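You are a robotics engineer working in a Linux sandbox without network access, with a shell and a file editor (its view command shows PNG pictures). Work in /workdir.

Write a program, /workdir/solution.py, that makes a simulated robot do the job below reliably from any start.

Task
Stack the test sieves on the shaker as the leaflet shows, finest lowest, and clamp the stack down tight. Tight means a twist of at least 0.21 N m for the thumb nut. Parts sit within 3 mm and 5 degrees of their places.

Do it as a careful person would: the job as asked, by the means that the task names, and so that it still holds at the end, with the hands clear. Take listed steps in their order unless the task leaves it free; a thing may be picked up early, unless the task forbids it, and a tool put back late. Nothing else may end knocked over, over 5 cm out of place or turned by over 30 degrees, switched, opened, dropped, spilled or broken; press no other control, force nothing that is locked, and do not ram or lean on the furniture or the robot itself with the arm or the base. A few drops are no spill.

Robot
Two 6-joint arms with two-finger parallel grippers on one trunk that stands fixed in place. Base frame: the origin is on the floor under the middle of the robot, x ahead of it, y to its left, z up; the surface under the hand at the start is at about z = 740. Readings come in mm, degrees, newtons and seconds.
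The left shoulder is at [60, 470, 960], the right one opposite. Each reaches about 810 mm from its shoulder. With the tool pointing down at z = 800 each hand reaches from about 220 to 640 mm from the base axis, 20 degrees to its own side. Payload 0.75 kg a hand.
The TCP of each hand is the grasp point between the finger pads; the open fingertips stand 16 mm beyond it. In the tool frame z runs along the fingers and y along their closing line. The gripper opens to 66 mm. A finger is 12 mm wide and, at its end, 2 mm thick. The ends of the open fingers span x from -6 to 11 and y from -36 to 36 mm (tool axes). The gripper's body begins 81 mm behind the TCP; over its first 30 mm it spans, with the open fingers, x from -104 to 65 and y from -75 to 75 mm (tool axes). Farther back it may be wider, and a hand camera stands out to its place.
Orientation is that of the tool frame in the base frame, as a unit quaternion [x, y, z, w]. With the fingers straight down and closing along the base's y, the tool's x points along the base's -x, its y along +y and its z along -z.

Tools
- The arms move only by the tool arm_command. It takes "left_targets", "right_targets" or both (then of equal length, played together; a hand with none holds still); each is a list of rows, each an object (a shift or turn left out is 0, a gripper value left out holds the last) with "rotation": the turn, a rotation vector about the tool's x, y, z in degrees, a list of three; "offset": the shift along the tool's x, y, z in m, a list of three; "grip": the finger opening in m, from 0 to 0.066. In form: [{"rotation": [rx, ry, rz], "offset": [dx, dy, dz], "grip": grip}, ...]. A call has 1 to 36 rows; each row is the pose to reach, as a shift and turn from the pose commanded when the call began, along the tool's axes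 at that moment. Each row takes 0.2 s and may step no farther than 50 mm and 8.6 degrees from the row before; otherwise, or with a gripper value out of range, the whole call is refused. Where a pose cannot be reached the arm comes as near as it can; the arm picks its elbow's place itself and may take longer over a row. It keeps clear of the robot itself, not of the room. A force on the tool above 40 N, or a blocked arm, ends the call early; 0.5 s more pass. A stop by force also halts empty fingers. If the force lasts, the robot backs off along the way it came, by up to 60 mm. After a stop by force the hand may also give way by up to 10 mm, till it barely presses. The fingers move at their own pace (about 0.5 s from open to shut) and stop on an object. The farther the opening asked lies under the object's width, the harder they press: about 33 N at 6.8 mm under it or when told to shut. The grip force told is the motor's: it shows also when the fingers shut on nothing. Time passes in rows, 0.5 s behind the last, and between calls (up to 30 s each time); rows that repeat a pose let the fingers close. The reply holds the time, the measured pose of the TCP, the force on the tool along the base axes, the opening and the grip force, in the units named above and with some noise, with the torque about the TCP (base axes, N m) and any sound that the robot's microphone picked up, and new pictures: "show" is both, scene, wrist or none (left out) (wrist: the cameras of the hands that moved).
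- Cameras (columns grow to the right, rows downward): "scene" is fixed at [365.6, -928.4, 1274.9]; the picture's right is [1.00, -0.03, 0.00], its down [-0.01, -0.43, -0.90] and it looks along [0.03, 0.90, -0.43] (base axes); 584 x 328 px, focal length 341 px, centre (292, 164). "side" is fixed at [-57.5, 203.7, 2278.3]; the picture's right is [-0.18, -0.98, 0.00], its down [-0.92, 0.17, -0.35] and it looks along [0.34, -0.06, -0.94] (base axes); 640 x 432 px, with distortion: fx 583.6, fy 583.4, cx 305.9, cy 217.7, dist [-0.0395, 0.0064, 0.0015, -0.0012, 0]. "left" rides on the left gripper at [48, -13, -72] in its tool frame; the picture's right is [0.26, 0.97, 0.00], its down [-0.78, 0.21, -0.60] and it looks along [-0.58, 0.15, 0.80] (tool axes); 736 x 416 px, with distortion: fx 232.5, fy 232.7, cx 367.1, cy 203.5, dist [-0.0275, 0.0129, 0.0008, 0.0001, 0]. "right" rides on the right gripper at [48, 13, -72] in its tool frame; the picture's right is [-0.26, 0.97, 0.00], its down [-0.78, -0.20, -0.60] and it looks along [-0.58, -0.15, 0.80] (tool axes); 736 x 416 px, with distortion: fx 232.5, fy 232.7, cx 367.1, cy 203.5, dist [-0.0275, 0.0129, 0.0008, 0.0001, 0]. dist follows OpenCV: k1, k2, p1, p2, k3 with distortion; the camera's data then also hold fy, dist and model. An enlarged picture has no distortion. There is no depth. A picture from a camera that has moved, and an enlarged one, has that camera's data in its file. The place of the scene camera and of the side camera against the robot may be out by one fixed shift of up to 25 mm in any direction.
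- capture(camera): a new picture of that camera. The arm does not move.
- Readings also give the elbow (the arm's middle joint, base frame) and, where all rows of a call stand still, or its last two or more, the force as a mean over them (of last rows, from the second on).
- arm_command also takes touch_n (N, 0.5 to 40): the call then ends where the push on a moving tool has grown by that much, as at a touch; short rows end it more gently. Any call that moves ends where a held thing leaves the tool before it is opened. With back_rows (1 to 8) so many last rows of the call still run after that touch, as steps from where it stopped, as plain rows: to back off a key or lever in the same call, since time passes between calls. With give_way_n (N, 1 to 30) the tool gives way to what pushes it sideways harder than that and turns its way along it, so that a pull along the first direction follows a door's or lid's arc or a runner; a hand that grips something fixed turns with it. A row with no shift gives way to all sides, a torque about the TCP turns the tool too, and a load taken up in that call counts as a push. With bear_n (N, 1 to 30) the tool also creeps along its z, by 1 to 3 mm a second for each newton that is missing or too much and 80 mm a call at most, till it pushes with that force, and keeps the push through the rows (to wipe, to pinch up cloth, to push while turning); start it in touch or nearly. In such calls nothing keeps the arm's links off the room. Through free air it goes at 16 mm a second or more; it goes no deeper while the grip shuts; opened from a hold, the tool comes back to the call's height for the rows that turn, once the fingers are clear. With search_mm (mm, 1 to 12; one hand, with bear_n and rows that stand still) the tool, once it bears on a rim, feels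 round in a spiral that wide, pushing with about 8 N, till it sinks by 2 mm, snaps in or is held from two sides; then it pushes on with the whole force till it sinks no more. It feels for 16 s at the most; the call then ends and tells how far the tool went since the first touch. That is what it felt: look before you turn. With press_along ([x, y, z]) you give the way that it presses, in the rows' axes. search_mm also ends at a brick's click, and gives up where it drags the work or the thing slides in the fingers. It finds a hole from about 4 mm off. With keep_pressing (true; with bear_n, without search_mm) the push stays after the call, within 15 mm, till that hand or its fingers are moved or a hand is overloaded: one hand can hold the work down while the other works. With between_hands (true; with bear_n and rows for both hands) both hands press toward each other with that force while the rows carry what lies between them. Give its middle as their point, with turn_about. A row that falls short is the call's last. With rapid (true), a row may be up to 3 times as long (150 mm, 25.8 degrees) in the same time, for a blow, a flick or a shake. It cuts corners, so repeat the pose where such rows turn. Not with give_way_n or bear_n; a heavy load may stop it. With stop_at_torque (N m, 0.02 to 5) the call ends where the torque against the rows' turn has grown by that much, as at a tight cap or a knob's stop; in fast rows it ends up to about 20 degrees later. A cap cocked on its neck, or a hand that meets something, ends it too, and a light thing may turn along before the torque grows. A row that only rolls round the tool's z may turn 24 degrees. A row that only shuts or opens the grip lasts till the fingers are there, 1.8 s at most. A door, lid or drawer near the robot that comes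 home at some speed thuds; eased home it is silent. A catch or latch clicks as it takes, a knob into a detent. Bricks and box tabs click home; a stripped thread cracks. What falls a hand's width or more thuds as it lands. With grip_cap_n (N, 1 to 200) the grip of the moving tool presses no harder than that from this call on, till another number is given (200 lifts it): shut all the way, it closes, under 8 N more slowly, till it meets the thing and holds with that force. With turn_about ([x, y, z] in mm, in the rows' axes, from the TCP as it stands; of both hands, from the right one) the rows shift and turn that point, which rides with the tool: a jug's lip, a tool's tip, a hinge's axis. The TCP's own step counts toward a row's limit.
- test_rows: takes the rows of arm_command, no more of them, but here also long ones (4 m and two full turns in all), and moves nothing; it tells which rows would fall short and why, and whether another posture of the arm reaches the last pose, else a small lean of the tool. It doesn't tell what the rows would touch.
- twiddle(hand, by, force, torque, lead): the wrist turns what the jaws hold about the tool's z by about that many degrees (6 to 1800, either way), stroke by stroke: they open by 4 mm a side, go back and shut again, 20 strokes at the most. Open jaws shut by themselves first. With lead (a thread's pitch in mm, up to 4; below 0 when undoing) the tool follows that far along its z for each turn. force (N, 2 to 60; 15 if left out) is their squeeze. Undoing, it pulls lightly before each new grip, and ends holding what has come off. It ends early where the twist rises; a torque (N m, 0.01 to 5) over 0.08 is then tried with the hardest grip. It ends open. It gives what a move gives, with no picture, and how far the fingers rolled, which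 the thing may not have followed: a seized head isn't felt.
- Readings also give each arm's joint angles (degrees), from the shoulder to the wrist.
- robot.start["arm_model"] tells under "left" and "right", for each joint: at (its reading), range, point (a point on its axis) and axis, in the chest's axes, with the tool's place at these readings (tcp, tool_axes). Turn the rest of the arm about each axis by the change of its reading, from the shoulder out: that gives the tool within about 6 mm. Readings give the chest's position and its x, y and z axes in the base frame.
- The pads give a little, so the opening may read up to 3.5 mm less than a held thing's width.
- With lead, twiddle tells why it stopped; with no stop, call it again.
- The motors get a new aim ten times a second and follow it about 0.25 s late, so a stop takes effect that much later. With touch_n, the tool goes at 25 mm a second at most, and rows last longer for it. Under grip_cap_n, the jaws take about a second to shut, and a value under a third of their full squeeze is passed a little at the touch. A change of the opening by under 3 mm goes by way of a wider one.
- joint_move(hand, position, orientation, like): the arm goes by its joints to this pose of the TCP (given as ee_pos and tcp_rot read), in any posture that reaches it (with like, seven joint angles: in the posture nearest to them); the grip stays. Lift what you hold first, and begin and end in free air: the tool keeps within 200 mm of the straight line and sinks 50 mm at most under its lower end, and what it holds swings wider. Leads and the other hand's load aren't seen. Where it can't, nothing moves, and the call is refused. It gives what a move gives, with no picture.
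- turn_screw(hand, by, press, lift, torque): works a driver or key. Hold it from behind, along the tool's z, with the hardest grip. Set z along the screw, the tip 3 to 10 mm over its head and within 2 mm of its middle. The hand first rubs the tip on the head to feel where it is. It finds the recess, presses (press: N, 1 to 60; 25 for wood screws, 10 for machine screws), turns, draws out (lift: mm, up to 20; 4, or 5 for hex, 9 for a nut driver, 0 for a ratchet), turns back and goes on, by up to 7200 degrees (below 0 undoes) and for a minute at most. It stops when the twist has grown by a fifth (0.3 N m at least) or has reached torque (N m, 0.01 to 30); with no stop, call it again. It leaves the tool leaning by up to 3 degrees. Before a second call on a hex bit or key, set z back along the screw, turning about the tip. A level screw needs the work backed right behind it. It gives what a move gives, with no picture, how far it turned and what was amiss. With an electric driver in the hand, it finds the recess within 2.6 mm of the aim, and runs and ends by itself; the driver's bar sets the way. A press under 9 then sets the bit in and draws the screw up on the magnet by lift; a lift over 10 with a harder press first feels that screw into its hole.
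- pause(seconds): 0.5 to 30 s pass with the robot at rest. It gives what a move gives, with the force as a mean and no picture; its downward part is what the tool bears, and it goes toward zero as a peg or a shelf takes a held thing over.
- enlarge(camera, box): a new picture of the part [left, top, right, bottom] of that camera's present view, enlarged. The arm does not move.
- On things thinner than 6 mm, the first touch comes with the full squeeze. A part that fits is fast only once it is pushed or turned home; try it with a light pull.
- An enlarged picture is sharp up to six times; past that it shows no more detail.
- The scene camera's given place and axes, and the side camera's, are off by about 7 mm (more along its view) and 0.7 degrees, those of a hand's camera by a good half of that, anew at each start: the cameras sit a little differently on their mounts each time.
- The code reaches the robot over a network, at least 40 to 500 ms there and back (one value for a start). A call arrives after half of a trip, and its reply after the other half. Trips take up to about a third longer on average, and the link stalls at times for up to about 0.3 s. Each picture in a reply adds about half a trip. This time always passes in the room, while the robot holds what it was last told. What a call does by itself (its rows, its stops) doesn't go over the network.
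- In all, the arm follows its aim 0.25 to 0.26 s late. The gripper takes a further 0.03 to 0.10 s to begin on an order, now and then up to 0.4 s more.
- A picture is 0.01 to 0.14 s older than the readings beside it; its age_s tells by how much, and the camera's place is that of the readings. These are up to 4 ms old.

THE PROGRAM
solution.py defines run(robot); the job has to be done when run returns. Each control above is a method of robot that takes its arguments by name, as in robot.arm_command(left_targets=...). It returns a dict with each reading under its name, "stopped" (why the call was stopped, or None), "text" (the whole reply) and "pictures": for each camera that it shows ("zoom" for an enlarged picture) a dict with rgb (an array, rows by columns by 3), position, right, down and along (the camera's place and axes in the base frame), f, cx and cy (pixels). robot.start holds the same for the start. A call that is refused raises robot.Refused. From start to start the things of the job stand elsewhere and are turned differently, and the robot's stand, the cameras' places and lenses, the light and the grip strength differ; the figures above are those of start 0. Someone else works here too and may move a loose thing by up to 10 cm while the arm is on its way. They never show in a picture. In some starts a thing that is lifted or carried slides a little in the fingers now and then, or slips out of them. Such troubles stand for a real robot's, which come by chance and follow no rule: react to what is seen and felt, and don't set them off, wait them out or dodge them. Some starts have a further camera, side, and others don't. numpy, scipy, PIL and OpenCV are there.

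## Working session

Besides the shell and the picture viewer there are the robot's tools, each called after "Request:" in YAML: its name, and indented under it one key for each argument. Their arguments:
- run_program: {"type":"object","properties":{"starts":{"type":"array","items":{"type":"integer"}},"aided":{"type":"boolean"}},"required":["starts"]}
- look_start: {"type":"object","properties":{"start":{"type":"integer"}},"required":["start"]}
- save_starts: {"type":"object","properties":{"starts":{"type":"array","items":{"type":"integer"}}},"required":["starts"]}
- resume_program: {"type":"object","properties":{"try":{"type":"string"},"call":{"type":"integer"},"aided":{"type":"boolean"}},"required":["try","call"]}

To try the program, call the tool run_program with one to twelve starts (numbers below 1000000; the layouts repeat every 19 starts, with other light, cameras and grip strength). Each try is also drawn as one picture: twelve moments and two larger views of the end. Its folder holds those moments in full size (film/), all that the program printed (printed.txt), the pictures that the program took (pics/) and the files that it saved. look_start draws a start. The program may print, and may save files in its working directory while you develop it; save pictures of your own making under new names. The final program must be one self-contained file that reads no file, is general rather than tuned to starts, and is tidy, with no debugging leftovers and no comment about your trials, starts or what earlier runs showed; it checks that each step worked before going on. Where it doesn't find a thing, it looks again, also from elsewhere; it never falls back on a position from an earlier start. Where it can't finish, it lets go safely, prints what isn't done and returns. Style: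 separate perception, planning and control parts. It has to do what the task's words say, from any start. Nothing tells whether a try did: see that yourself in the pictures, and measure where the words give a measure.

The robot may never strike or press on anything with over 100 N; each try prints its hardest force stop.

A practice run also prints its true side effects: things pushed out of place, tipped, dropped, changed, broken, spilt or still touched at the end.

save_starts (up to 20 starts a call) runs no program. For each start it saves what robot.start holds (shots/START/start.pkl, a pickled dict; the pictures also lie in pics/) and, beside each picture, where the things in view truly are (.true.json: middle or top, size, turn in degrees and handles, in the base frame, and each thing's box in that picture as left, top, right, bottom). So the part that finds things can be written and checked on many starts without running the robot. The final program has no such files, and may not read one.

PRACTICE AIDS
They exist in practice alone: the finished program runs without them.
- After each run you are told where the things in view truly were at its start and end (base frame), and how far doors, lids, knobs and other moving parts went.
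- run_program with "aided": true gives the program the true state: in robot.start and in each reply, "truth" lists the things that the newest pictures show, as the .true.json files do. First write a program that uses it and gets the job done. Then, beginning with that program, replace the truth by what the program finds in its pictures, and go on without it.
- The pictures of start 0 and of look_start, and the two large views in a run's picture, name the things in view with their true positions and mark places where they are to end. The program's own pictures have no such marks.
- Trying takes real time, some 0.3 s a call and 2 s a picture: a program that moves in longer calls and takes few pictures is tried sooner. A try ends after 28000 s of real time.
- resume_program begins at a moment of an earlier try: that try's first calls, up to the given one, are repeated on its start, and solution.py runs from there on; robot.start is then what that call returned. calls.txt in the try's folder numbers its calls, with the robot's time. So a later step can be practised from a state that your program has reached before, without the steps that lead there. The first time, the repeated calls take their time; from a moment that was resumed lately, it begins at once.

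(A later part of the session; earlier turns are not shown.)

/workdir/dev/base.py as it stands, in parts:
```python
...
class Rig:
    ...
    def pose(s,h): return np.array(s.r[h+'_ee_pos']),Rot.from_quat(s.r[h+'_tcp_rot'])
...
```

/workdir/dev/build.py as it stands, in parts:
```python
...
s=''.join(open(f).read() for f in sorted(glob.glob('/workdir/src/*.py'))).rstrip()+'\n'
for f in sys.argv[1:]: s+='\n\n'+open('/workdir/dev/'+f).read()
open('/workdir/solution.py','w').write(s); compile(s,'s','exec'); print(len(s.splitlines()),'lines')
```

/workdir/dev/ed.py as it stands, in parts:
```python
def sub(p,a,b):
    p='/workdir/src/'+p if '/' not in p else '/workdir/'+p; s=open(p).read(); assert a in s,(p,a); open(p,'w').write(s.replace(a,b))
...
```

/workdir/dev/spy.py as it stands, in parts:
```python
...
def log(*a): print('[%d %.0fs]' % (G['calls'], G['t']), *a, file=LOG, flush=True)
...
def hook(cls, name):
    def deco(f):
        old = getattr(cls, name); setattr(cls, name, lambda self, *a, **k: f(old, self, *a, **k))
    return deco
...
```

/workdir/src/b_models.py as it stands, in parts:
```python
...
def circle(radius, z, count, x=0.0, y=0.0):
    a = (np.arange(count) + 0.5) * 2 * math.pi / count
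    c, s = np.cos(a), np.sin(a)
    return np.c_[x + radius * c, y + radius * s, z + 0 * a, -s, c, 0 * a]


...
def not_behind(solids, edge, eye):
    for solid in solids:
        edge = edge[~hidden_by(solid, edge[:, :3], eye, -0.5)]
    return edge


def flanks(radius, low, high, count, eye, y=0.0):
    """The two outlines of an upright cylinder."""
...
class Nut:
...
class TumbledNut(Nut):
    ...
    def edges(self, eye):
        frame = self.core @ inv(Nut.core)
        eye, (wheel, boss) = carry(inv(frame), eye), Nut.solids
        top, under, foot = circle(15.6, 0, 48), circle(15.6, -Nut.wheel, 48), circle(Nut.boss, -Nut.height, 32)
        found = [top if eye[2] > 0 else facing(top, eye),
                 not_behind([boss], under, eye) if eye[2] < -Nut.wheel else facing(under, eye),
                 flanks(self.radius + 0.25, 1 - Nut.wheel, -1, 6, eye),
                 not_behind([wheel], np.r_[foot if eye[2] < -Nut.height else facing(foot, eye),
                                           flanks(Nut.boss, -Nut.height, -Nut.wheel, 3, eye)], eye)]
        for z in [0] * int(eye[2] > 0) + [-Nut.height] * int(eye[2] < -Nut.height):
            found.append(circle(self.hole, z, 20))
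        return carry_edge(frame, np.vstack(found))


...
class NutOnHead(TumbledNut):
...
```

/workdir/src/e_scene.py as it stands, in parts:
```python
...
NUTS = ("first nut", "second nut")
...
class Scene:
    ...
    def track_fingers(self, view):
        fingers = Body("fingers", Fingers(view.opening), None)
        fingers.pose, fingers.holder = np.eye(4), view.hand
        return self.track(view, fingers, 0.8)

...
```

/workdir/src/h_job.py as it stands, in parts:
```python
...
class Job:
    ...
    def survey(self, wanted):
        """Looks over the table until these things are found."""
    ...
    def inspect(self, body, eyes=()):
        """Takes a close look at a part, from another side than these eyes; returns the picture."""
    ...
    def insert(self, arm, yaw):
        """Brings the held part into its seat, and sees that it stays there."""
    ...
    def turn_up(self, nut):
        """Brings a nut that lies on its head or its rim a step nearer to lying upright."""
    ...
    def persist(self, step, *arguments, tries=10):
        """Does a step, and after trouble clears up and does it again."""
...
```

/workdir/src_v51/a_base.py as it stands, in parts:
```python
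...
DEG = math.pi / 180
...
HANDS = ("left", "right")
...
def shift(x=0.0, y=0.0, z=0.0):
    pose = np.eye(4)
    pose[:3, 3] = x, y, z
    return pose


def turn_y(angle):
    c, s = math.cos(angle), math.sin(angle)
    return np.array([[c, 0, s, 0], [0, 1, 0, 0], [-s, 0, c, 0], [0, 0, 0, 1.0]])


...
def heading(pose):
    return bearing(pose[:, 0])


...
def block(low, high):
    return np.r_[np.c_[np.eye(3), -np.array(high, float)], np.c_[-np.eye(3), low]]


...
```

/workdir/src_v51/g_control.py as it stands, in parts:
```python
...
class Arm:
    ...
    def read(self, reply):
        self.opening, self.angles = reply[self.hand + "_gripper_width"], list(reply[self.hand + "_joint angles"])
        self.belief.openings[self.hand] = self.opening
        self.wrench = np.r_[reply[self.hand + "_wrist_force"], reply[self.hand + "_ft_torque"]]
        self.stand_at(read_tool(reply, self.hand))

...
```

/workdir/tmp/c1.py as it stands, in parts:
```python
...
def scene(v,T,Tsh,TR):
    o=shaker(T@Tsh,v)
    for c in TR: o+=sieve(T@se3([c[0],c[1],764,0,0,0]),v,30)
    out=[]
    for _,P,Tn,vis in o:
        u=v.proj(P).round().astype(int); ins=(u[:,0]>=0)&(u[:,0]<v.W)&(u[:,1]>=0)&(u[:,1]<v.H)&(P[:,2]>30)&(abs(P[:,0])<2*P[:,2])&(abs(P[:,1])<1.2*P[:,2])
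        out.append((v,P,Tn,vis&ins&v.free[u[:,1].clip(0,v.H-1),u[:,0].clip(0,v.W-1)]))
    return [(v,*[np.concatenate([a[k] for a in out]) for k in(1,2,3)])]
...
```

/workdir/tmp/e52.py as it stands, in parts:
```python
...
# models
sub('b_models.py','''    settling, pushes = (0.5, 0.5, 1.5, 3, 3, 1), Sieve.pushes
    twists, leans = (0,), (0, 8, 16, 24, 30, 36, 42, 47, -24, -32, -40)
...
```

```bash
cd /workdir; python - <<'E'
import sys; sys.path.insert(0,'/workdir/dev')
from ed import *
sub('b_models.py',"circle(15.6, 0, 48), circle(15.6, -Nut.wheel, 48), circle(Nut.boss","circle(15.9, 0, 48), circle(15.3, -1 - Nut.wheel, 48), circle(Nut.boss")
sub('b_models.py',"""flanks(self.radius + 0.25, 1 - Nut.wheel, -1, 6, eye),
                 not_behind([wheel]""","""flanks(self.radius + 0.5, 1 - Nut.wheel, -1, 6, eye),
                 not_behind([wheel]""")
E
cat > dev/t_turn.py <<'E'
class Rim3(NutOnRim):
    core, righted = shift(z=-16) @ turn_y(3 * math.pi / 2), NutOnHead()
    solids = [block((-6, -16, -32), (12, 16, 0))]
class Up(TumbledNut):
    core, righted = Nut.core, Rim3()
def main(robot):
    job = Job(robot)
    for hand in HANDS: job.scene.track_fingers(job.eyes.lenses[hand])
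    job.persist(job.survey, job.bodies.values(), tries=2)
    nut = min((job.bodies[n] for n in NUTS), key=lambda b: b.pose[0, 3])
    nut.shape = Up()
    def step():
        for _ in range(7):
            job.survey([nut])
            log('STATE', type(nut.shape).__name__, nut.pose[:3, 3], 'head %.0f' % (heading(nut.pose) / DEG), [(t.get('name'), t) for t in G['truth'] or [] if 'nut' in str(t)])
            if not isinstance(nut.shape, TumbledNut): return
            job.turn_up(nut)
    job.persist(step, tries=4)
    job.inspect(nut)
E
python dev/build.py spy.py t_turn.py; cat dev/build.py
```

```text
2684 lines
"""build.py [extra.py]: joins the modules, and a development tail, into solution.py"""
import sys,glob
s=''.join(open(f).read() for f in sorted(glob.glob('/workdir/src/*.py'))).rstrip()+'\n'
for f in sys.argv[1:]: s+='\n\n'+open('/workdir/dev/'+f).read()
open('/workdir/solution.py','w').write(s); compile(s,'s','exec'); print(len(s.splitlines()),'lines')
```

Request:
run_program:
  starts: [2007,2009,2011,2003,2001,2004]
  aided: true

```text
start 2007: the program ran to its end; ended at 65 s after 32 calls; force stops 0; side effects: none; picture: runs/052_start2007/film.png
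truly, at the start (base frame, mm): catch pan middle [474.0, 327.0, 752.0], turned 108.0 degrees; test sieve middle [436.0, -224.0, 752.0], turned -72.0 degrees; test sieve middle [330.0, 105.0, 752.0], turned 155.0 degrees; test sieve middle [666.0, -180.0, 752.0], turned -46.0 degrees; test sieve middle [485.0, 206.0, 752.0], turned 45.0 degrees; test sieve middle [322.0, -303.0, 752.0], turned -12.0 degrees; test sieve middle [352.0, 386.0, 752.0], turned 78.0 degrees; test sieve middle [536.0, -105.0, 752.0], turned 73.0 degrees; sieve cover middle [449.0, 504.0, 753.0], turned 156.0 degrees; clamp yoke middle [465.0, -448.0, 747.0], turned 125.0 degrees; thumb nut middle [594.0, 59.0, 749.0], turned -164.0 degrees; thumb nut middle [406.0, -129.0, 749.0], turned 145.0 degrees
truly, at the end (base frame, mm): catch pan middle [474.0, 327.0, 752.0], turned 108.0 degrees; test sieve middle [436.0, -224.0, 752.0], turned -72.0 degrees; test sieve middle [330.0, 105.0, 752.0], turned 155.0 degrees; test sieve middle [666.0, -180.0, 752.0], turned -46.0 degrees; test sieve middle [485.0, 206.0, 752.0], turned 45.0 degrees; test sieve middle [322.0, -303.0, 752.0], turned -12.0 degrees; test sieve middle [352.0, 386.0, 752.0], turned 78.0 degrees; test sieve middle [536.0, -105.0, 752.0], turned 73.0 degrees; sieve cover middle [449.0, 504.0, 753.0], turned 156.0 degrees; clamp yoke middle [465.0, -448.0, 747.0], turned 125.0 degrees; thumb nut middle [594.0, 59.0, 749.0], turned -164.0 degrees; thumb nut middle [406.0, -129.0, 749.0], turned 145.0 degrees
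Trying again: the second nut lies otherwise than it seemed.

start 2009: the program ran to its end; ended at 32 s after 15 calls; force stops 0; side effects: none; picture: runs/052_start2009/film.png
truly, at the start (base frame, mm): catch pan middle [480.0, 534.0, 752.0], turned 91.0 degrees; test sieve middle [444.0, -18.0, 752.0], turned -98.0 degrees; test sieve middle [375.0, 203.0, 752.0], turned 171.0 degrees; test sieve middle [614.0, -85.0, 752.0], turned -81.0 degrees; test sieve middle [602.0, 431.0, 752.0], turned -158.0 degrees; test sieve middle [486.0, -149.0, 752.0], turned 125.0 degrees; test sieve middle [368.0, 539.0, 752.0], turned 21.0 degrees; test sieve middle [678.0, 84.0, 752.0], turned -11.0 degrees; sieve cover middle [596.0, 640.0, 753.0], turned 30.0 degrees; clamp yoke middle [464.0, -265.0, 747.0], turned 13.0 degrees; thumb nut middle [408.0, 90.0, 749.0], turned 112.0 degrees; thumb nut middle [443.0, 347.0, 749.0], turned -160.0 degrees
truly, at the end (base frame, mm): catch pan middle [480.0, 534.0, 752.0], turned 91.0 degrees; test sieve middle [444.0, -18.0, 752.0], turned -98.0 degrees; test sieve middle [375.0, 203.0, 752.0], turned 171.0 degrees; test sieve middle [614.0, -85.0, 752.0], turned -81.0 degrees; test sieve middle [602.0, 431.0, 752.0], turned -158.0 degrees; test sieve middle [486.0, -149.0, 752.0], turned 125.0 degrees; test sieve middle [368.0, 539.0, 752.0], turned 21.0 degrees; test sieve middle [678.0, 84.0, 752.0], turned -11.0 degrees; sieve cover middle [596.0, 640.0, 753.0], turned 30.0 degrees; clamp yoke middle [464.0, -265.0, 747.0], turned 13.0 degrees; thumb nut middle [408.0, 90.0, 749.0], turned 112.0 degrees; thumb nut middle [443.0, 347.0, 749.0], turned -160.0 degrees
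Trying again: the first nut lies otherwise than it seemed.

start 2011: the program ran to its end; ended at 42 s after 21 calls; force stops 0; side effects: none; picture: runs/052_start2011/film.png
truly, at the start (base frame, mm): catch pan middle [526.0, 218.0, 752.0], turned -141.0 degrees; test sieve middle [425.0, -151.0, 752.0], turned -128.0 degrees; test sieve middle [351.0, 199.0, 752.0], turned 80.0 degrees; test sieve middle [488.0, -268.0, 752.0], turned -101.0 degrees; test sieve middle [543.0, 466.0, 752.0], turned 17.0 degrees; test sieve middle [367.0, -290.0, 752.0], turned -83.0 degrees; test sieve middle [329.0, 399.0, 752.0], turned 20.0 degrees; test sieve middle [654.0, -149.0, 752.0], turned 140.0 degrees; sieve cover middle [436.0, 445.0, 753.0], turned 1.0 degrees; clamp yoke middle [595.0, -366.0, 747.0], turned 97.0 degrees; thumb nut middle [328.0, 71.0, 749.0], turned -153.0 degrees; thumb nut middle [333.0, 11.0, 749.0], turned -30.0 degrees
truly, at the end (base frame, mm): catch pan middle [526.0, 218.0, 752.0], turned -141.0 degrees; test sieve middle [425.0, -151.0, 752.0], turned -128.0 degrees; test sieve middle [351.0, 199.0, 752.0], turned 80.0 degrees; test sieve middle [488.0, -268.0, 752.0], turned -101.0 degrees; test sieve middle [543.0, 466.0, 752.0], turned 17.0 degrees; test sieve middle [367.0, -290.0, 752.0], turned -83.0 degrees; test sieve middle [329.0, 399.0, 752.0], turned 20.0 degrees; test sieve middle [654.0, -149.0, 752.0], turned 140.0 degrees; sieve cover middle [436.0, 445.0, 753.0], turned 1.0 degrees; clamp yoke middle [595.0, -366.0, 747.0], turned 97.0 degrees; thumb nut middle [328.0, 71.0, 749.0], turned -153.0 degrees; thumb nut middle [333.0, 11.0, 749.0], turned -30.0 degrees
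Trying again: the first nut lies otherwise than it seemed.

start 2003: the program ran to its end; ended at 45 s after 21 calls; force stops 0; side effects: none; picture: runs/052_start2003/film.png
truly, at the start (base frame, mm): catch pan middle [411.0, 390.0, 752.0], turned 22.0 degrees; test sieve middle [418.0, -134.0, 752.0], turned 87.0 degrees; test sieve middle [329.0, 213.0, 752.0], turned 1.0 degrees; test sieve middle [584.0, -280.0, 752.0], turned -99.0 degrees; test sieve middle [484.0, 263.0, 752.0], turned 71.0 degrees; test sieve middle [318.0, -268.0, 752.0], turned -178.0 degrees; test sieve middle [337.0, 82.0, 752.0], turned 104.0 degrees; test sieve middle [564.0, -158.0, 752.0], turned -69.0 degrees; sieve cover middle [561.0, 401.0, 753.0], turned 13.0 degrees; clamp yoke middle [395.0, -382.0, 747.0], turned 22.0 degrees; thumb nut middle [362.0, -54.0, 749.0], turned 23.0 degrees; thumb nut middle [308.0, -188.0, 749.0], turned 132.0 degrees
truly, at the end (base frame, mm): catch pan middle [411.0, 390.0, 752.0], turned 22.0 degrees; test sieve middle [418.0, -134.0, 752.0], turned 87.0 degrees; test sieve middle [329.0, 213.0, 752.0], turned 1.0 degrees; test sieve middle [584.0, -280.0, 752.0], turned -99.0 degrees; test sieve middle [484.0, 263.0, 752.0], turned 71.0 degrees; test sieve middle [318.0, -268.0, 752.0], turned -178.0 degrees; test sieve middle [337.0, 82.0, 752.0], turned 104.0 degrees; test sieve middle [564.0, -158.0, 752.0], turned -69.0 degrees; sieve cover middle [561.0, 401.0, 753.0], turned 13.0 degrees; clamp yoke middle [395.0, -382.0, 747.0], turned 22.0 degrees; thumb nut middle [362.0, -54.0, 749.0], turned 23.0 degrees; thumb nut middle [308.0, -188.0, 749.0], turned 132.0 degrees
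Trying again: the second nut lies otherwise than it seemed.

start 2001: the program ran to its end; ended at 54 s after 22 calls; force stops 0; side effects: none; picture: runs/052_start2001/film.png
truly, at the start (base frame, mm): catch pan middle [578.0, 234.0, 752.0], turned -61.0 degrees; test sieve middle [412.0, -146.0, 752.0], turned -138.0 degrees; test sieve middle [447.0, 265.0, 752.0], turned -170.0 degrees; test sieve middle [584.0, -241.0, 752.0], turned -5.0 degrees; test sieve middle [332.0, 69.0, 752.0], turned -71.0 degrees; test sieve middle [374.0, -273.0, 752.0], turned -97.0 degrees; test sieve middle [340.0, 268.0, 752.0], turned -178.0 degrees; test sieve middle [629.0, -107.0, 752.0], turned 138.0 degrees; sieve cover middle [556.0, 516.0, 753.0], turned 57.0 degrees; clamp yoke middle [496.0, -358.0, 747.0], turned -4.0 degrees; thumb nut middle [602.0, 30.0, 749.0], turned -158.0 degrees; thumb nut middle [291.0, -52.0, 749.0], turned -120.0 degrees
truly, at the end (base frame, mm): catch pan middle [578.0, 234.0, 752.0], turned -61.0 degrees; test sieve middle [412.0, -146.0, 752.0], turned -138.0 degrees; test sieve middle [447.0, 265.0, 752.0], turned -170.0 degrees; test sieve middle [584.0, -241.0, 752.0], turned -5.0 degrees; test sieve middle [332.0, 69.0, 752.0], turned -71.0 degrees; test sieve middle [374.0, -273.0, 752.0], turned -97.0 degrees; test sieve middle [340.0, 268.0, 752.0], turned -178.0 degrees; test sieve middle [629.0, -107.0, 752.0], turned 138.0 degrees; sieve cover middle [556.0, 516.0, 753.0], turned 57.0 degrees; clamp yoke middle [496.0, -358.0, 747.0], turned -4.0 degrees; thumb nut middle [602.0, 30.0, 749.0], turned -158.0 degrees; thumb nut middle [291.0, -52.0, 749.0], turned -120.0 degrees
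Trying again: the second nut lies otherwise than it seemed.

start 2004: the program ran to its end; ended at 49 s after 20 calls; force stops 0; side effects: none; picture: runs/052_start2004/film.png
truly, at the start (base frame, mm): catch pan middle [490.0, 422.0, 752.0], turned 13.0 degrees; test sieve middle [412.0, -94.0, 752.0], turned -10.0 degrees; test sieve middle [334.0, 219.0, 752.0], turned 173.0 degrees; test sieve middle [513.0, -415.0, 752.0], turned -51.0 degrees; test sieve middle [520.0, 300.0, 752.0], turned 34.0 degrees; test sieve middle [630.0, -256.0, 752.0], turned -102.0 degrees; test sieve middle [359.0, 406.0, 752.0], turned -151.0 degrees; test sieve middle [597.0, -88.0, 752.0], turned -9.0 degrees; sieve cover middle [535.0, 568.0, 753.0], turned 93.0 degrees; clamp yoke middle [340.0, -369.0, 747.0], turned 65.0 degrees; thumb nut middle [340.0, 14.0, 749.0], turned -59.0 degrees; thumb nut middle [311.0, 134.0, 749.0], turned -84.0 degrees
truly, at the end (base frame, mm): catch pan middle [490.0, 422.0, 752.0], turned 13.0 degrees; test sieve middle [412.0, -94.0, 752.0], turned -10.0 degrees; test sieve middle [334.0, 219.0, 752.0], turned 173.0 degrees; test sieve middle [513.0, -415.0, 752.0], turned -51.0 degrees; test sieve middle [520.0, 300.0, 752.0], turned 34.0 degrees; test sieve middle [630.0, -256.0, 752.0], turned -102.0 degrees; test sieve middle [359.0, 406.0, 752.0], turned -151.0 degrees; test sieve middle [597.0, -88.0, 752.0], turned -9.0 degrees; sieve cover middle [535.0, 568.0, 753.0], turned 93.0 degrees; clamp yoke middle [340.0, -369.0, 747.0], turned 65.0 degrees; thumb nut middle [340.0, 14.0, 749.0], turned -59.0 degrees; thumb nut middle [311.0, 134.0, 749.0], turned -84.0 degrees
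Trying again: the first nut lies otherwise than it seemed.
```

```bash
cd /workdir; python - <<'E'
s=open('dev/t_turn.py').read()
s=s.replace("    core, righted = Nut.core, Rim3()\n","""    core, righted = Nut.core, Rim3()
    edges = Nut.edges
@hook(Scene, 'find_lie')
def _(old, self, view, nut):
    if isinstance(nut.shape, (Up, Rim3)): return False
    r = old(self, view, nut); log(' LIE', r, type(nut.shape).__name__); return r
""").replace("[(t.get('name'), t) for t in G['truth'] or [] if 'nut' in str(t)]","[t for t in G['truth'] or [] if 'nut' in str(t)]")
open('dev/t_turn.py','w').write(s)
E
python dev/build.py spy.py t_turn.py; grep -E "STATE|MOVE" runs/052_start2007/log.txt | cut -c1-600
```

```text
2689 lines
[28 52s] STATE Up [ 405.76 -128.02  758.03] head 1 [('thumb nut', {'name': 'thumb nut', 'centre': [594.0, 59.0, 749.0], 'size': [32.0, 32.0, 18.0], 'yaw': -164.0, 'tilt': 0, 'foot_top_z': [740.0, 758.0]}), ('thumb nut', {'name': 'thumb nut', 'centre': [406.0, -129.0, 749.0], 'size': [32.0, 32.0, 18.0], 'yaw': 145.0, 'tilt': 0, 'foot_top_z': [740.0, 758.0]})]
[28 52s] MOVE right Up -> Rim3 ('right', 45, 360, np.float64(9.5), array([ 372., -164.,  772.]), 150) 0.8s
[30 58s] STATE Nut [ 406.36 -127.91  757.85] head -180 [('thumb nut', {'name': 'thumb nut', 'centre': [594.0, 59.0, 749.0], 'size': [32.0, 32.0, 18.0], 'yaw': -164.0, 'tilt': 0, 'foot_top_z': [740.0, 758.0]}), ('thumb nut', {'name': 'thumb nut', 'centre': [406.0, -129.0, 749.0], 'size': [32.0, 32.0, 18.0], 'yaw': 145.0, 'tilt': 0, 'foot_top_z': [740.0, 758.0]})]
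```

Request:
run_program:
  starts: [2007,2009,2011,2003]
  aided: true

```text
start 2007: the program ran to its end; ended at 174 s after 99 calls; force stops 0; side effects: none; picture: runs/053_start2007/film.png
truly, at the start (base frame, mm): catch pan middle [474.0, 327.0, 752.0], turned 108.0 degrees; test sieve middle [436.0, -224.0, 752.0], turned -72.0 degrees; test sieve middle [330.0, 105.0, 752.0], turned 155.0 degrees; test sieve middle [666.0, -180.0, 752.0], turned -46.0 degrees; test sieve middle [485.0, 206.0, 752.0], turned 45.0 degrees; test sieve middle [322.0, -303.0, 752.0], turned -12.0 degrees; test sieve middle [352.0, 386.0, 752.0], turned 78.0 degrees; test sieve middle [536.0, -105.0, 752.0], turned 73.0 degrees; sieve cover middle [449.0, 504.0, 753.0], turned 156.0 degrees; clamp yoke middle [465.0, -448.0, 747.0], turned 125.0 degrees; thumb nut middle [594.0, 59.0, 749.0], turned -164.0 degrees; thumb nut middle [406.0, -129.0, 749.0], turned 145.0 degrees
truly, at the end (base frame, mm): catch pan middle [474.0, 327.0, 752.0], turned 108.0 degrees; test sieve middle [436.0, -224.0, 752.0], turned -72.0 degrees; test sieve middle [330.0, 105.0, 752.0], turned 155.0 degrees; test sieve middle [666.0, -180.0, 752.0], turned -46.0 degrees; test sieve middle [485.0, 206.0, 752.0], turned 45.0 degrees; test sieve middle [322.0, -303.0, 752.0], turned -12.0 degrees; test sieve middle [352.0, 386.0, 752.0], turned 78.0 degrees; test sieve middle [536.0, -105.0, 752.0], turned 73.0 degrees; sieve cover middle [449.0, 504.0, 753.0], turned 156.0 degrees; clamp yoke middle [465.0, -448.0, 747.0], turned 125.0 degrees; thumb nut middle [594.0, 59.0, 749.0], turned -164.0 degrees; thumb nut middle [422.0, -112.0, 749.0], turned 46.0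 degrees

start 2009: the program ran to its end; ended at 1348 s after 512 calls; force stops 0; side effects: sieve nut0 on the floor; picture: runs/053_start2009/film.png
truly, at the start (base frame, mm): catch pan middle [480.0, 534.0, 752.0], turned 91.0 degrees; test sieve middle [444.0, -18.0, 752.0], turned -98.0 degrees; test sieve middle [375.0, 203.0, 752.0], turned 171.0 degrees; test sieve middle [614.0, -85.0, 752.0], turned -81.0 degrees; test sieve middle [602.0, 431.0, 752.0], turned -158.0 degrees; test sieve middle [486.0, -149.0, 752.0], turned 125.0 degrees; test sieve middle [368.0, 539.0, 752.0], turned 21.0 degrees; test sieve middle [678.0, 84.0, 752.0], turned -11.0 degrees; sieve cover middle [596.0, 640.0, 753.0], turned 30.0 degrees; clamp yoke middle [464.0, -265.0, 747.0], turned 13.0 degrees; thumb nut middle [408.0, 90.0, 749.0], turned 112.0 degrees; thumb nut middle [443.0, 347.0, 749.0], turned -160.0 degrees
truly, at the end (base frame, mm): catch pan middle [480.0, 534.0, 752.0], turned 91.0 degrees; test sieve middle [444.0, -18.0, 752.0], turned -98.0 degrees; test sieve middle [375.0, 203.0, 752.0], turned 171.0 degrees; test sieve middle [614.0, -85.0, 752.0], turned -81.0 degrees; test sieve middle [602.0, 431.0, 752.0], turned -158.0 degrees; test sieve middle [486.0, -149.0, 752.0], turned 125.0 degrees; test sieve middle [368.0, 539.0, 752.0], turned 21.0 degrees; test sieve middle [678.0, 84.0, 752.0], turned -11.0 degrees; sieve cover middle [596.0, 640.0, 753.0], turned 30.0 degrees; clamp yoke middle [464.0, -265.0, 747.0], turned 13.0 degrees; thumb nut middle [-4307.0, 776.0, 16.0], turned 179.0 degrees; thumb nut middle [443.0, 347.0, 749.0], turned -160.0 degrees
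Trying again: the left arm stopped: stopped in row 17 (left hand): the held thing left the tool; the commanded pose is now the measured one.
Trying again: the first nut is not where it was.
Trying again: the first nut is not where it was.
3, in run
    try: main(spy)
         ~~~~^^^^^
  File "solution.py", line 2688, in main
    job.persist(step, tries=4)
    ~~~~~~~~~~~^^^^^^^^^^^^^^^
  File "solution.py", line 2544, in <lambda>
    old = getattr(cls, name); setattr(cls, name, lambda self, *a, **k: f(old, self, *a, **k))
                                                                       ~^^^^^^^^^^^^^^^^^^^^
  File "solution.py", line 2600, in _
    return old(self, logged, *a, **k)
  File "solution.py", line 2447, in persist
    raise Trouble(str(trouble)) from trouble
<run_path>.Trouble: the first nut is not to be seen

start 2011: the program ran to its end; ended at 158 s after 150 calls; force stops 0; side effects: none; picture: runs/053_start2011/film.png
truly, at the start (base frame, mm): catch pan middle [526.0, 218.0, 752.0], turned -141.0 degrees; test sieve middle [425.0, -151.0, 752.0], turned -128.0 degrees; test sieve middle [351.0, 199.0, 752.0], turned 80.0 degrees; test sieve middle [488.0, -268.0, 752.0], turned -101.0 degrees; test sieve middle [543.0, 466.0, 752.0], turned 17.0 degrees; test sieve middle [367.0, -290.0, 752.0], turned -83.0 degrees; test sieve middle [329.0, 399.0, 752.0], turned 20.0 degrees; test sieve middle [654.0, -149.0, 752.0], turned 140.0 degrees; sieve cover middle [436.0, 445.0, 753.0], turned 1.0 degrees; clamp yoke middle [595.0, -366.0, 747.0], turned 97.0 degrees; thumb nut middle [328.0, 71.0, 749.0], turned -153.0 degrees; thumb nut middle [333.0, 11.0, 749.0], turned -30.0 degrees
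truly, at the end (base frame, mm): catch pan middle [526.0, 218.0, 752.0], turned -141.0 degrees; test sieve middle [425.0, -151.0, 752.0], turned -128.0 degrees; test sieve middle [351.0, 199.0, 752.0], turned 80.0 degrees; test sieve middle [488.0, -268.0, 752.0], turned -101.0 degrees; test sieve middle [543.0, 466.0, 752.0], turned 17.0 degrees; test sieve middle [367.0, -290.0, 752.0], turned -83.0 degrees; test sieve middle [329.0, 399.0, 752.0], turned 20.0 degrees; test sieve middle [654.0, -149.0, 752.0], turned 140.0 degrees; sieve cover middle [436.0, 445.0, 753.0], turned 1.0 degrees; clamp yoke middle [595.0, -366.0, 747.0], turned 97.0 degrees; thumb nut middle [303.0, 73.0, 749.0], turned 146.0 degrees; thumb nut middle [357.0, 69.0, 749.0], turned -30.0 degrees

start 2003: the program ran to its end; ended at 118 s after 73 calls; force stops 0; side effects: sieve nut1 is still touched; picture: runs/053_start2003/film.png
truly, at the start (base frame, mm): catch pan middle [411.0, 390.0, 752.0], turned 22.0 degrees; test sieve middle [418.0, -134.0, 752.0], turned 87.0 degrees; test sieve middle [329.0, 213.0, 752.0], turned 1.0 degrees; test sieve middle [584.0, -280.0, 752.0], turned -99.0 degrees; test sieve middle [484.0, 263.0, 752.0], turned 71.0 degrees; test sieve middle [318.0, -268.0, 752.0], turned -178.0 degrees; test sieve middle [337.0, 82.0, 752.0], turned 104.0 degrees; test sieve middle [564.0, -158.0, 752.0], turned -69.0 degrees; sieve cover middle [561.0, 401.0, 753.0], turned 13.0 degrees; clamp yoke middle [395.0, -382.0, 747.0], turned 22.0 degrees; thumb nut middle [362.0, -54.0, 749.0], turned 23.0 degrees; thumb nut middle [308.0, -188.0, 749.0], turned 132.0 degrees
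truly, at the end (base frame, mm): catch pan middle [411.0, 390.0, 752.0], turned 22.0 degrees; test sieve middle [418.0, -134.0, 752.0], turned 87.0 degrees; test sieve middle [329.0, 213.0, 752.0], turned 1.0 degrees; test sieve middle [584.0, -280.0, 752.0], turned -99.0 degrees; test sieve middle [484.0, 263.0, 752.0], turned 71.0 degrees; test sieve middle [318.0, -268.0, 752.0], turned -178.0 degrees; test sieve middle [337.0, 82.0, 752.0], turned 104.0 degrees; test sieve middle [564.0, -158.0, 752.0], turned -69.0 degrees; sieve cover middle [561.0, 401.0, 753.0], turned 13.0 degrees; clamp yoke middle [395.0, -382.0, 747.0], turned 22.0 degrees; thumb nut middle [362.0, -54.0, 749.0], turned 23.0 degrees; thumb nut middle [476.0, -198.0, 755.0], turned -85.0 degrees
Trying again: something lies under the second nut.
Trying again: something lies under the second nut.
Trying again: something lies under the second nut.
n run
    try: main(spy)
         ~~~~^^^^^
  File "solution.py", line 2688, in main
    job.persist(step, tries=4)
    ~~~~~~~~~~~^^^^^^^^^^^^^^^
  File "solution.py", line 2544, in <lambda>
    old = getattr(cls, name); setattr(cls, name, lambda self, *a, **k: f(old, self, *a, **k))
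                                                                       ~^^^^^^^^^^^^^^^^^^^^
  File "solution.py", line 2600, in _
    return old(self, logged, *a, **k)
  File "solution.py", line 2447, in persist
    raise Trouble(str(trouble)) from trouble
<run_path>.Trouble: something lies under the second nut
```

```bash
cd /workdir; for s in 2007 2011 2003 2009; do echo == $s; grep -E "STATE|MOVE|LIE|FALLEN|TROUBLE|rests|release|sink|REPLY" runs/053_start$s/log.txt | sed -E "s/\('thumb nut', |'name': 'thumb nut', |'size': \[[^]]*\], //g" | cut -c1-260 | head -34; done
```

```text
== 2007
[28 55s] STATE Up [ 405.98 -129.03  758.01] head 1 [{'centre': [594.0, 59.0, 749.0], 'yaw': -164.0, 'tilt': 0, 'foot_top_z': [740.0, 758.0]}, {'centre': [406.0, -129.0, 749.0], 'yaw': 145.0, 'tilt': 0, 'foot_top_z': [740.0, 758.0]}]
[28 55s] MOVE right Up -> Rim3 ('right', 45, 360, np.float64(9.5), array([ 372., -163.,  772.]), 150) 0.9s
[34 65s]   sink 14.5 [ 1.14  1.74  1.04 -0.04 -0.2   0.17] F [-1.4  -2.4   3.1  -0.11 -0.03 -0.05] w 49.6
[42 79s]   sink 10.3 [ 1.36  0.92 -1.59  0.25 -0.22  0.13] F [-3.4  -2.8   4.7  -0.14  0.1   0.01] w 31.0
[42 79s]  release second nut [ 0.   -0.   -0.91 -0.16 -0.15 -0.  ]
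[45 82s]  rests True [ 0.36 -5.28 -0.04 -0.01 -0.    0.16]
[45 82s] STATE Rim3 [ 373.7  -158.65  771.96] head 150 [{'centre': [594.0, 59.0, 749.0], 'yaw': -164.0, 'tilt': 0, 'foot_top_z': [740.0, 758.0]}, {'centre': [371.0, -155.0, 756.0], 'yaw': 60.0, 'tilt': 90, 'foot_top_z': [734.0, 778.0]}]
[45 82s] MOVE right Rim3 -> NutOnHead ('right', 45, 330, np.float64(10.1), array([ 355., -112.,  758.]), 150) 0.7s
[51 93s]   sink 16.4 [ 2.26  3.69  2.34  0.6  -0.68 -0.02] F [-3.6  -6.3   3.4  -0.12  0.05 -0.05] w 50.2
[59 105s]   sink 10.8 [ 0.43  0.7  -4.4  -0.04 -0.25  0.35] F [-3.3  -2.9   9.1  -0.21  0.01  0.03] w 30.8
[59 105s]  release second nut [-0.    0.    1.9  -0.17 -0.2  -0.  ]
[62 109s]  rests True [-2.08 -1.6  -0.02 -0.    0.    0.04]
[62 109s] STATE NutOnHead [ 357.63 -110.07  757.98] head 150 [{'centre': [594.0, 59.0, 749.0], 'yaw': -164.0, 'tilt': 0, 'foot_top_z': [740.0, 758.0]}, {'centre': [359.0, -109.0, 749.0], 'yaw': 21.0, 'tilt': 180, 'foot_top_z': [740.0, 758.0]}]
[62 109s] MOVE right NutOnHead -> NutOnRim ('right', 45, 315, np.float64(9.4), array([ 389., -146.,  772.]), 135) 1.0s
[64 116s]  LIE False NutOnHead
[67 118s]  LIE False NutOnHead
[68 120s]   sink 14.0 [ 1.55  3.55  1.55  0.74 -0.18  0.32] F [-3.8  -6.7   4.3  -0.08  0.12 -0.03] w 49.7
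[76 132s]   sink 10.7 [ 1.7   0.84 -1.07 -0.05 -0.25  0.1 ] F [-3.5  -2.8   6.4  -0.12  0.    0.03] w 30.8
[76 132s]  release second nut [ 0.    0.   -1.43  0.15 -0.16  0.  ]
[79 136s]  rests True [ 0.07  4.5   0.01  0.01 -0.    0.38]
[79 136s] STATE NutOnRim [ 385.13 -149.44  772.01] head 135 [{'centre': [594.0, 59.0, 749.0], 'yaw': -164.0, 'tilt': 0, 'foot_top_z': [740.0, 758.0]}, {'centre': [386.0, -151.0, 756.0], 'yaw': 45.0, 'tilt': 90, 'foot_top_z': [739.0, 773.0]}]
[79 136s] MOVE right NutOnRim -> Nut ('right', -45, 135, np.float64(7.0), array([ 423., -112.,  758.]), 135) 0.3s
[82 146s]  LIE False NutOnRim
[85 151s]  LIE False NutOnRim
[86 153s]   sink 15.7 [ 1.49  3.68  0.52  0.66 -0.18  0.58] F [-4.1  -7.3   4.2  -0.13  0.1  -0.05] w 49.8
[94 165s]   sink 10.8 [ 0.8   0.9  -3.14  0.15 -0.05  0.05] F [-2.8  -3.2   6.2  -0.18  0.06  0.04] w 31.1
[94 165s]  release second nut [ 0.    0.    0.64  0.14 -0.03  0.  ]
[97 168s]  rests True [ 0.46  0.88  0.01  0.   -0.   -0.01]
[97 168s] STATE Nut [ 421.34 -112.36  758.01] head 135 [{'centre': [594.0, 59.0, 749.0], 'yaw': -164.0, 'tilt': 0, 'foot_top_z': [740.0, 758.0]}, {'centre': [422.0, -112.0, 749.0], 'yaw': 46.0, 'tilt': 0, 'foot_top_z': [740.0, 758.0]}]
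[99 174s]  LIE False Nut
== 2011
[16 30s] STATE Up [331.27  74.49 757.98] head 0 [{'centre': [328.0, 71.0, 749.0], 'yaw': -153.0, 'tilt': 0, 'foot_top_z': [740.0, 758.0]}, {'centre': [333.0, 11.0, 749.0], 'yaw': -30.0, 'tilt': 0, 'foot_top_z': [740.0, 758.0]}]
[16 30s] MOVE right Up -> Up ('left', 0, 300, np.float64(13.2), array([308.,  77., 758.]), -60) 1.3s
[27 46s]   sink 17.0 [ 0.24 -0.17 -0.17  0.09  0.05  0.35] F [ 0.7  -1.1   3.    0.12 -0.01  0.03] w 50.2
[35 54s]   sink 9.9 [ 0.07  0.   -2.96  0.11  0.03  0.2 ] F [ 0.   -0.1  10.    0.21  0.09  0.09] w 31.1
[35 54s]  release second nut [ 0.    0.    0.46  0.02  0.15 -0.  ]
[38 57s]  rests True [-0.04  0.64 -0.    0.    0.   -0.04]
[38 57s] STATE Up [307.7   77.05 758.  ] head -60 [{'centre': [304.0, 74.0, 749.0], 'yaw': 147.0, 'tilt': 0, 'foot_top_z': [740.0, 758.0]}, {'centre': [333.0, 11.0, 749.0], 'yaw': -30.0, 'tilt': 0, 'foot_top_z': [740.0, 758.0]}]
[38 57s] MOVE right Up -> Up ('left', 0, -60, np.float64(12.4), array([308.,  77., 758.]), -60) 1.4s
[46 66s]   sink 17.6 [ 0.59 -1.04  0.16  0.19 -0.02  0.2 ] F [ 1.7  -1.    3.5   0.09  0.03  0.04] w 50.1
[54 74s]   sink 9.8 [ 0.07  0.6  -3.01  0.08  0.07  0.04] F [ 0.3   0.7  10.    0.22  0.02  0.02] w 30.9
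[54 74s]  release second nut [ 0.    0.    0.51  0.04 -0.37  0.  ]
[57 77s]  rests True [-0.64  0.48  0.    0.    0.   -0.04]
[57 77s] STATE Up [309.58  76.92 758.  ] head -60 [{'centre': [307.0, 73.0, 749.0], 'yaw': 147.0, 'tilt': 0, 'foot_top_z': [740.0, 758.0]}, {'centre': [333.0, 11.0, 749.0], 'yaw': -30.0, 'tilt': 0, 'foot_top_z': [740.0, 758.0]}]
[57 77s] MOVE right Up -> Up ('left', 0, -60, np.float64(12.4), array([307.,  77., 758.]), -60) 1.3s
[65 84s]   sink 17.6 [ 0.7  -0.02  0.28  0.14 -0.11 -0.17] F [ 0.6  -1.7   2.2   0.1   0.03  0.02] w 50.2
[73 91s]   sink 9.4 [ 0.76 -0.53 -3.    0.01 -0.02  0.14] F [-2.5   3.5   8.2   0.15  0.1   0.05] w 31.3
[73 91s]  release second nut [ 0.    0.    0.5   0.24  0.23 -0.  ]
[76 94s]  rests True [-0.46  0.25  0.    0.    0.   -0.02]
[76 94s] STATE Up [306.53  77.48 758.  ] head -60 [{'centre': [303.0, 74.0, 749.0], 'yaw': 146.0, 'tilt': 0, 'foot_top_z': [740.0, 758.0]}, {'centre': [357.0, 69.0, 749.0], 'yaw': -30.0, 'tilt': 0, 'foot_top_z': [740.0, 758.0]}]
[76 94s] MOVE right Up -> Up ('left', 0, -60, np.float64(12.4), array([307.,  77., 758.]), -60) 1.3s
[84 101s]   sink 18.2 [ 1.88 -0.85  1.87 -0.37 -0.47  0.08] F [-1.4   2.1   3.2   0.06  0.05  0.05] w 50.4
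[92 108s]   sink 9.8 [ 1.4  -0.8  -2.55 -0.34 -0.34  0.43] F [-3.    5.8   9.1   0.11 -0.07  0.08] w 31.5
[92 108s]  release second nut [ 0.    0.    0.05 -0.15  0.4   0.  ]
[95 110s]  rests True [-0.7   0.08 -0.    0.    0.   -0.02]
[95 110s] STATE Up [307.07  78.55 758.  ] head -60 [{'centre': [304.0, 75.0, 749.0], 'yaw': 146.0, 'tilt': 0, 'foot_top_z': [740.0, 758.0]}, {'centre': [357.0, 69.0, 749.0], 'yaw': -30.0, 'tilt': 0, 'foot_top_z': [740.0, 758.0]}]
[95 110s] MOVE right Up -> Up ('left', 0, -60, np.float64(12.4), array([307.,  77., 758.]), -60) 1.1s
[101 116s]   sink 14.7 [ 0.02  1.18 -1.26  0.23  0.03  0.16] F [ 1.2  -1.3   2.8   0.09  0.04  0.08] w 50.1
[109 122s]   sink 10.4 [ 0.32 -0.21 -2.64 -0.02  0.13  0.2 ] F [-0.2  -0.2   8.2   0.14  0.05  0.06] w 31.2
[109 122s]  release second nut [-0.    0.    0.14 -0.07 -0.36 -0.  ]
[112 124s]  rests True [-0.11  0.18  0.    0.    0.   -0.01]
[112 124s] STATE Up [306.39  75.02 758.  ] head -60 [{'centre': [303.0, 72.0, 749.0], 'yaw': 146.0, 'tilt': 0, 'foot_top_z': [740.0, 758.0]}, {'centre': [357.0, 69.0, 749.0], 'yaw': -30.0, 'tilt': 0, 'foot_top_z': [740.0, 758.0]}]
[112 124s] MOVE right Up -> Up ('left', 0, -60, np.float64(12.4), array([307.,  77., 758.]), -60) 1.1s
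[120 131s]   sink 17.0 [ 1.57 -0.4   1.25 -0.28 -0.52  0.17] F [0.8  0.3  1.8  0.08 0.03 0.05] w 50.4
[128 138s]   sink 10.0 [ 0.17  0.36 -2.49  0.02 -0.02  0.03] F [-0.8   3.    7.3   0.04  0.03  0.09] w 31.2
== 2003
[16 31s] STATE Up [ 315.83 -183.2   757.99] head 0 [{'centre': [362.0, -54.0, 749.0], 'yaw': 23.0, 'tilt': 0, 'foot_top_z': [740.0, 758.0]}, {'centre': [308.0, -188.0, 749.0], 'yaw': 132.0, 'tilt': 0, 'foot_top_z': [740.0, 758.0]}]
[16 31s] MOVE right Up -> Rim3 ('right', 45, 285, np.float64(10.8), array([ 413., -260.,  772.]), -15) 1.2s
[22 40s]   sink 17.2 [ 1.7   3.06  0.3   0.49 -0.03  0.15] F [-0.9  -3.4   3.3  -0.1   0.13 -0.02] w 50.2
[31 55s]   sink 8.6 [ 0.6   2.13 -2.28  0.25  0.13 -0.01] F [-3.2  -1.7   8.2   0.02  0.11  0.05] w 31.3
[31 55s]  release second nut [ 0.    0.   -0.22 -0.4   0.21  0.  ]
[34 57s]  rests True [ 0.25 -1.31  0.   -0.   -0.01  0.05]
[34 57s] STATE Rim3 [ 408.56 -263.04  772.  ] head -15 [{'centre': [362.0, -54.0, 749.0], 'yaw': 23.0, 'tilt': 0, 'foot_top_z': [740.0, 758.0]}, {'centre': [407.0, -269.0, 756.0], 'yaw': 76.0, 'tilt': 90, 'foot_top_z': [737.0, 775.0]}]
[34 57s] MOVE right Rim3 -> NutOnHead ('right', 45, 165, np.float64(10.7), array([ 444., -296.,  758.]), -45) 0.6s
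[42 69s]   sink 17.1 [ 2.79  1.32  1.13  0.34 -0.48  0.24] F [-6.   -0.9   3.5  -0.08  0.11 -0.02] w 50.2
[50 80s]   sink 8.9 [ 0.01  0.12 -7.82  0.29  0.88  0.13] F [-8.   -4.   17.2   0.19 -0.09  0.06] w 30.2
[50 80s] TROUBLE Trouble('something lies under the second nut')
[58 93s]   sink 10.4 [ 0.43  0.67 -8.42 -0.23 -0.49  0.54] F [-5.4  -4.   16.5  -0.21  0.17 -0.08] w 30.2
[58 93s] TROUBLE in recover Trouble('something lies under the second nut')
[65 104s]   sink 9.8 [ 0.05  0.82 -7.17  0.29  0.58  0.08] F [-4.   -4.2  13.4   0.08  0.09 -0.06] w 30.2
[65 104s] TROUBLE in recover Trouble('something lies under the second nut')
[73 118s]   sink 11.4 [ 0.35  0.83 -7.9  -0.61 -0.76  0.62] F [-7.1  -5.1  15.2  -0.16  0.24 -0.05] w 30.2
[73 118s] TROUBLE in recover Trouble('something lies under the second nut')
== 2009
[11 20s] STATE Up [412.19  94.09 757.99] head -4 [{'centre': [408.0, 90.0, 749.0], 'yaw': 112.0, 'tilt': 0, 'foot_top_z': [740.0, 758.0]}, {'centre': [443.0, 347.0, 749.0], 'yaw': -160.0, 'tilt': 0, 'foot_top_z': [740.0, 758.0]}]
[11 20s] MOVE right Up -> Rim3 ('left', 45, 375, np.float64(9.3), array([359., 111., 772.]), -105) 1.1s
[19 32s]   sink 17.5 [ 1.63 -1.8   1.42 -0.29 -0.1   0.11] F [-0.3   1.4   4.2   0.09  0.01  0.05] w 49.5
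[27 44s]   sink 8.6 [ 1.43 -0.71 -1.26  0.16 -0.33  0.02] F [-5.7   4.4   9.1   0.02  0.07 -0.01] w 30.8
[27 44s]  release first nut [ 0.    0.   -1.24 -0.63 -0.26 -0.  ]
[30 46s]  rests True [ 0.61  0.83 -0.02  0.01 -0.   -0.25]
[30 46s] STATE Rim3 [356.27 111.61 771.98] head -105 [{'centre': [354.0, 104.0, 756.0], 'yaw': 164.0, 'tilt': 90, 'foot_top_z': [735.0, 778.0]}, {'centre': [443.0, 347.0, 749.0], 'yaw': -160.0, 'tilt': 0, 'foot_top_z': [740.0, 758.0]}]
[30 46s] MOVE right Rim3 -> NutOnHead ('left', -45, -105, np.float64(8.9), array([358.,  42., 758.]), -135) 0.5s
[39 61s]   sink 17.8 [ 1.57 -3.    2.18 -0.51 -0.32  0.25] F [-3.8   9.5   4.5   0.14  0.04 -0.05] w 49.8
[43 69s]    REPLY arm_command stopped in row 17 (left hand): the held thing left the tool; the commanded pose is now the measured one ['heard: thud', 'stopped in row 17 (left hand): the held thing left the tool; the commanded pose is now the measured one']
[43 69s] TROUBLE Stopped('the left arm stopped: stopped in row 17 (left hand): the held thing left the tool; the commanded pose is now the measured one')
[196 479s]  FALLEN first nut NutOnRim q 0.38 [ 503.32 -135.84  763.07] tilt 5 0.53
[198 488s]  LIE False NutOnRim
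[198 488s] TROUBLE Trouble('the first nut is not where it was')
[354 918s]  FALLEN first nut Nut q 0.43 [514.79  94.65 782.53] tilt 42 0.53
[357 930s]  LIE False Nut
[357 930s] TROUBLE Trouble('the first nut is not where it was')
[512 1348s] TROUBLE Trouble('the first nut is not to be seen')
```

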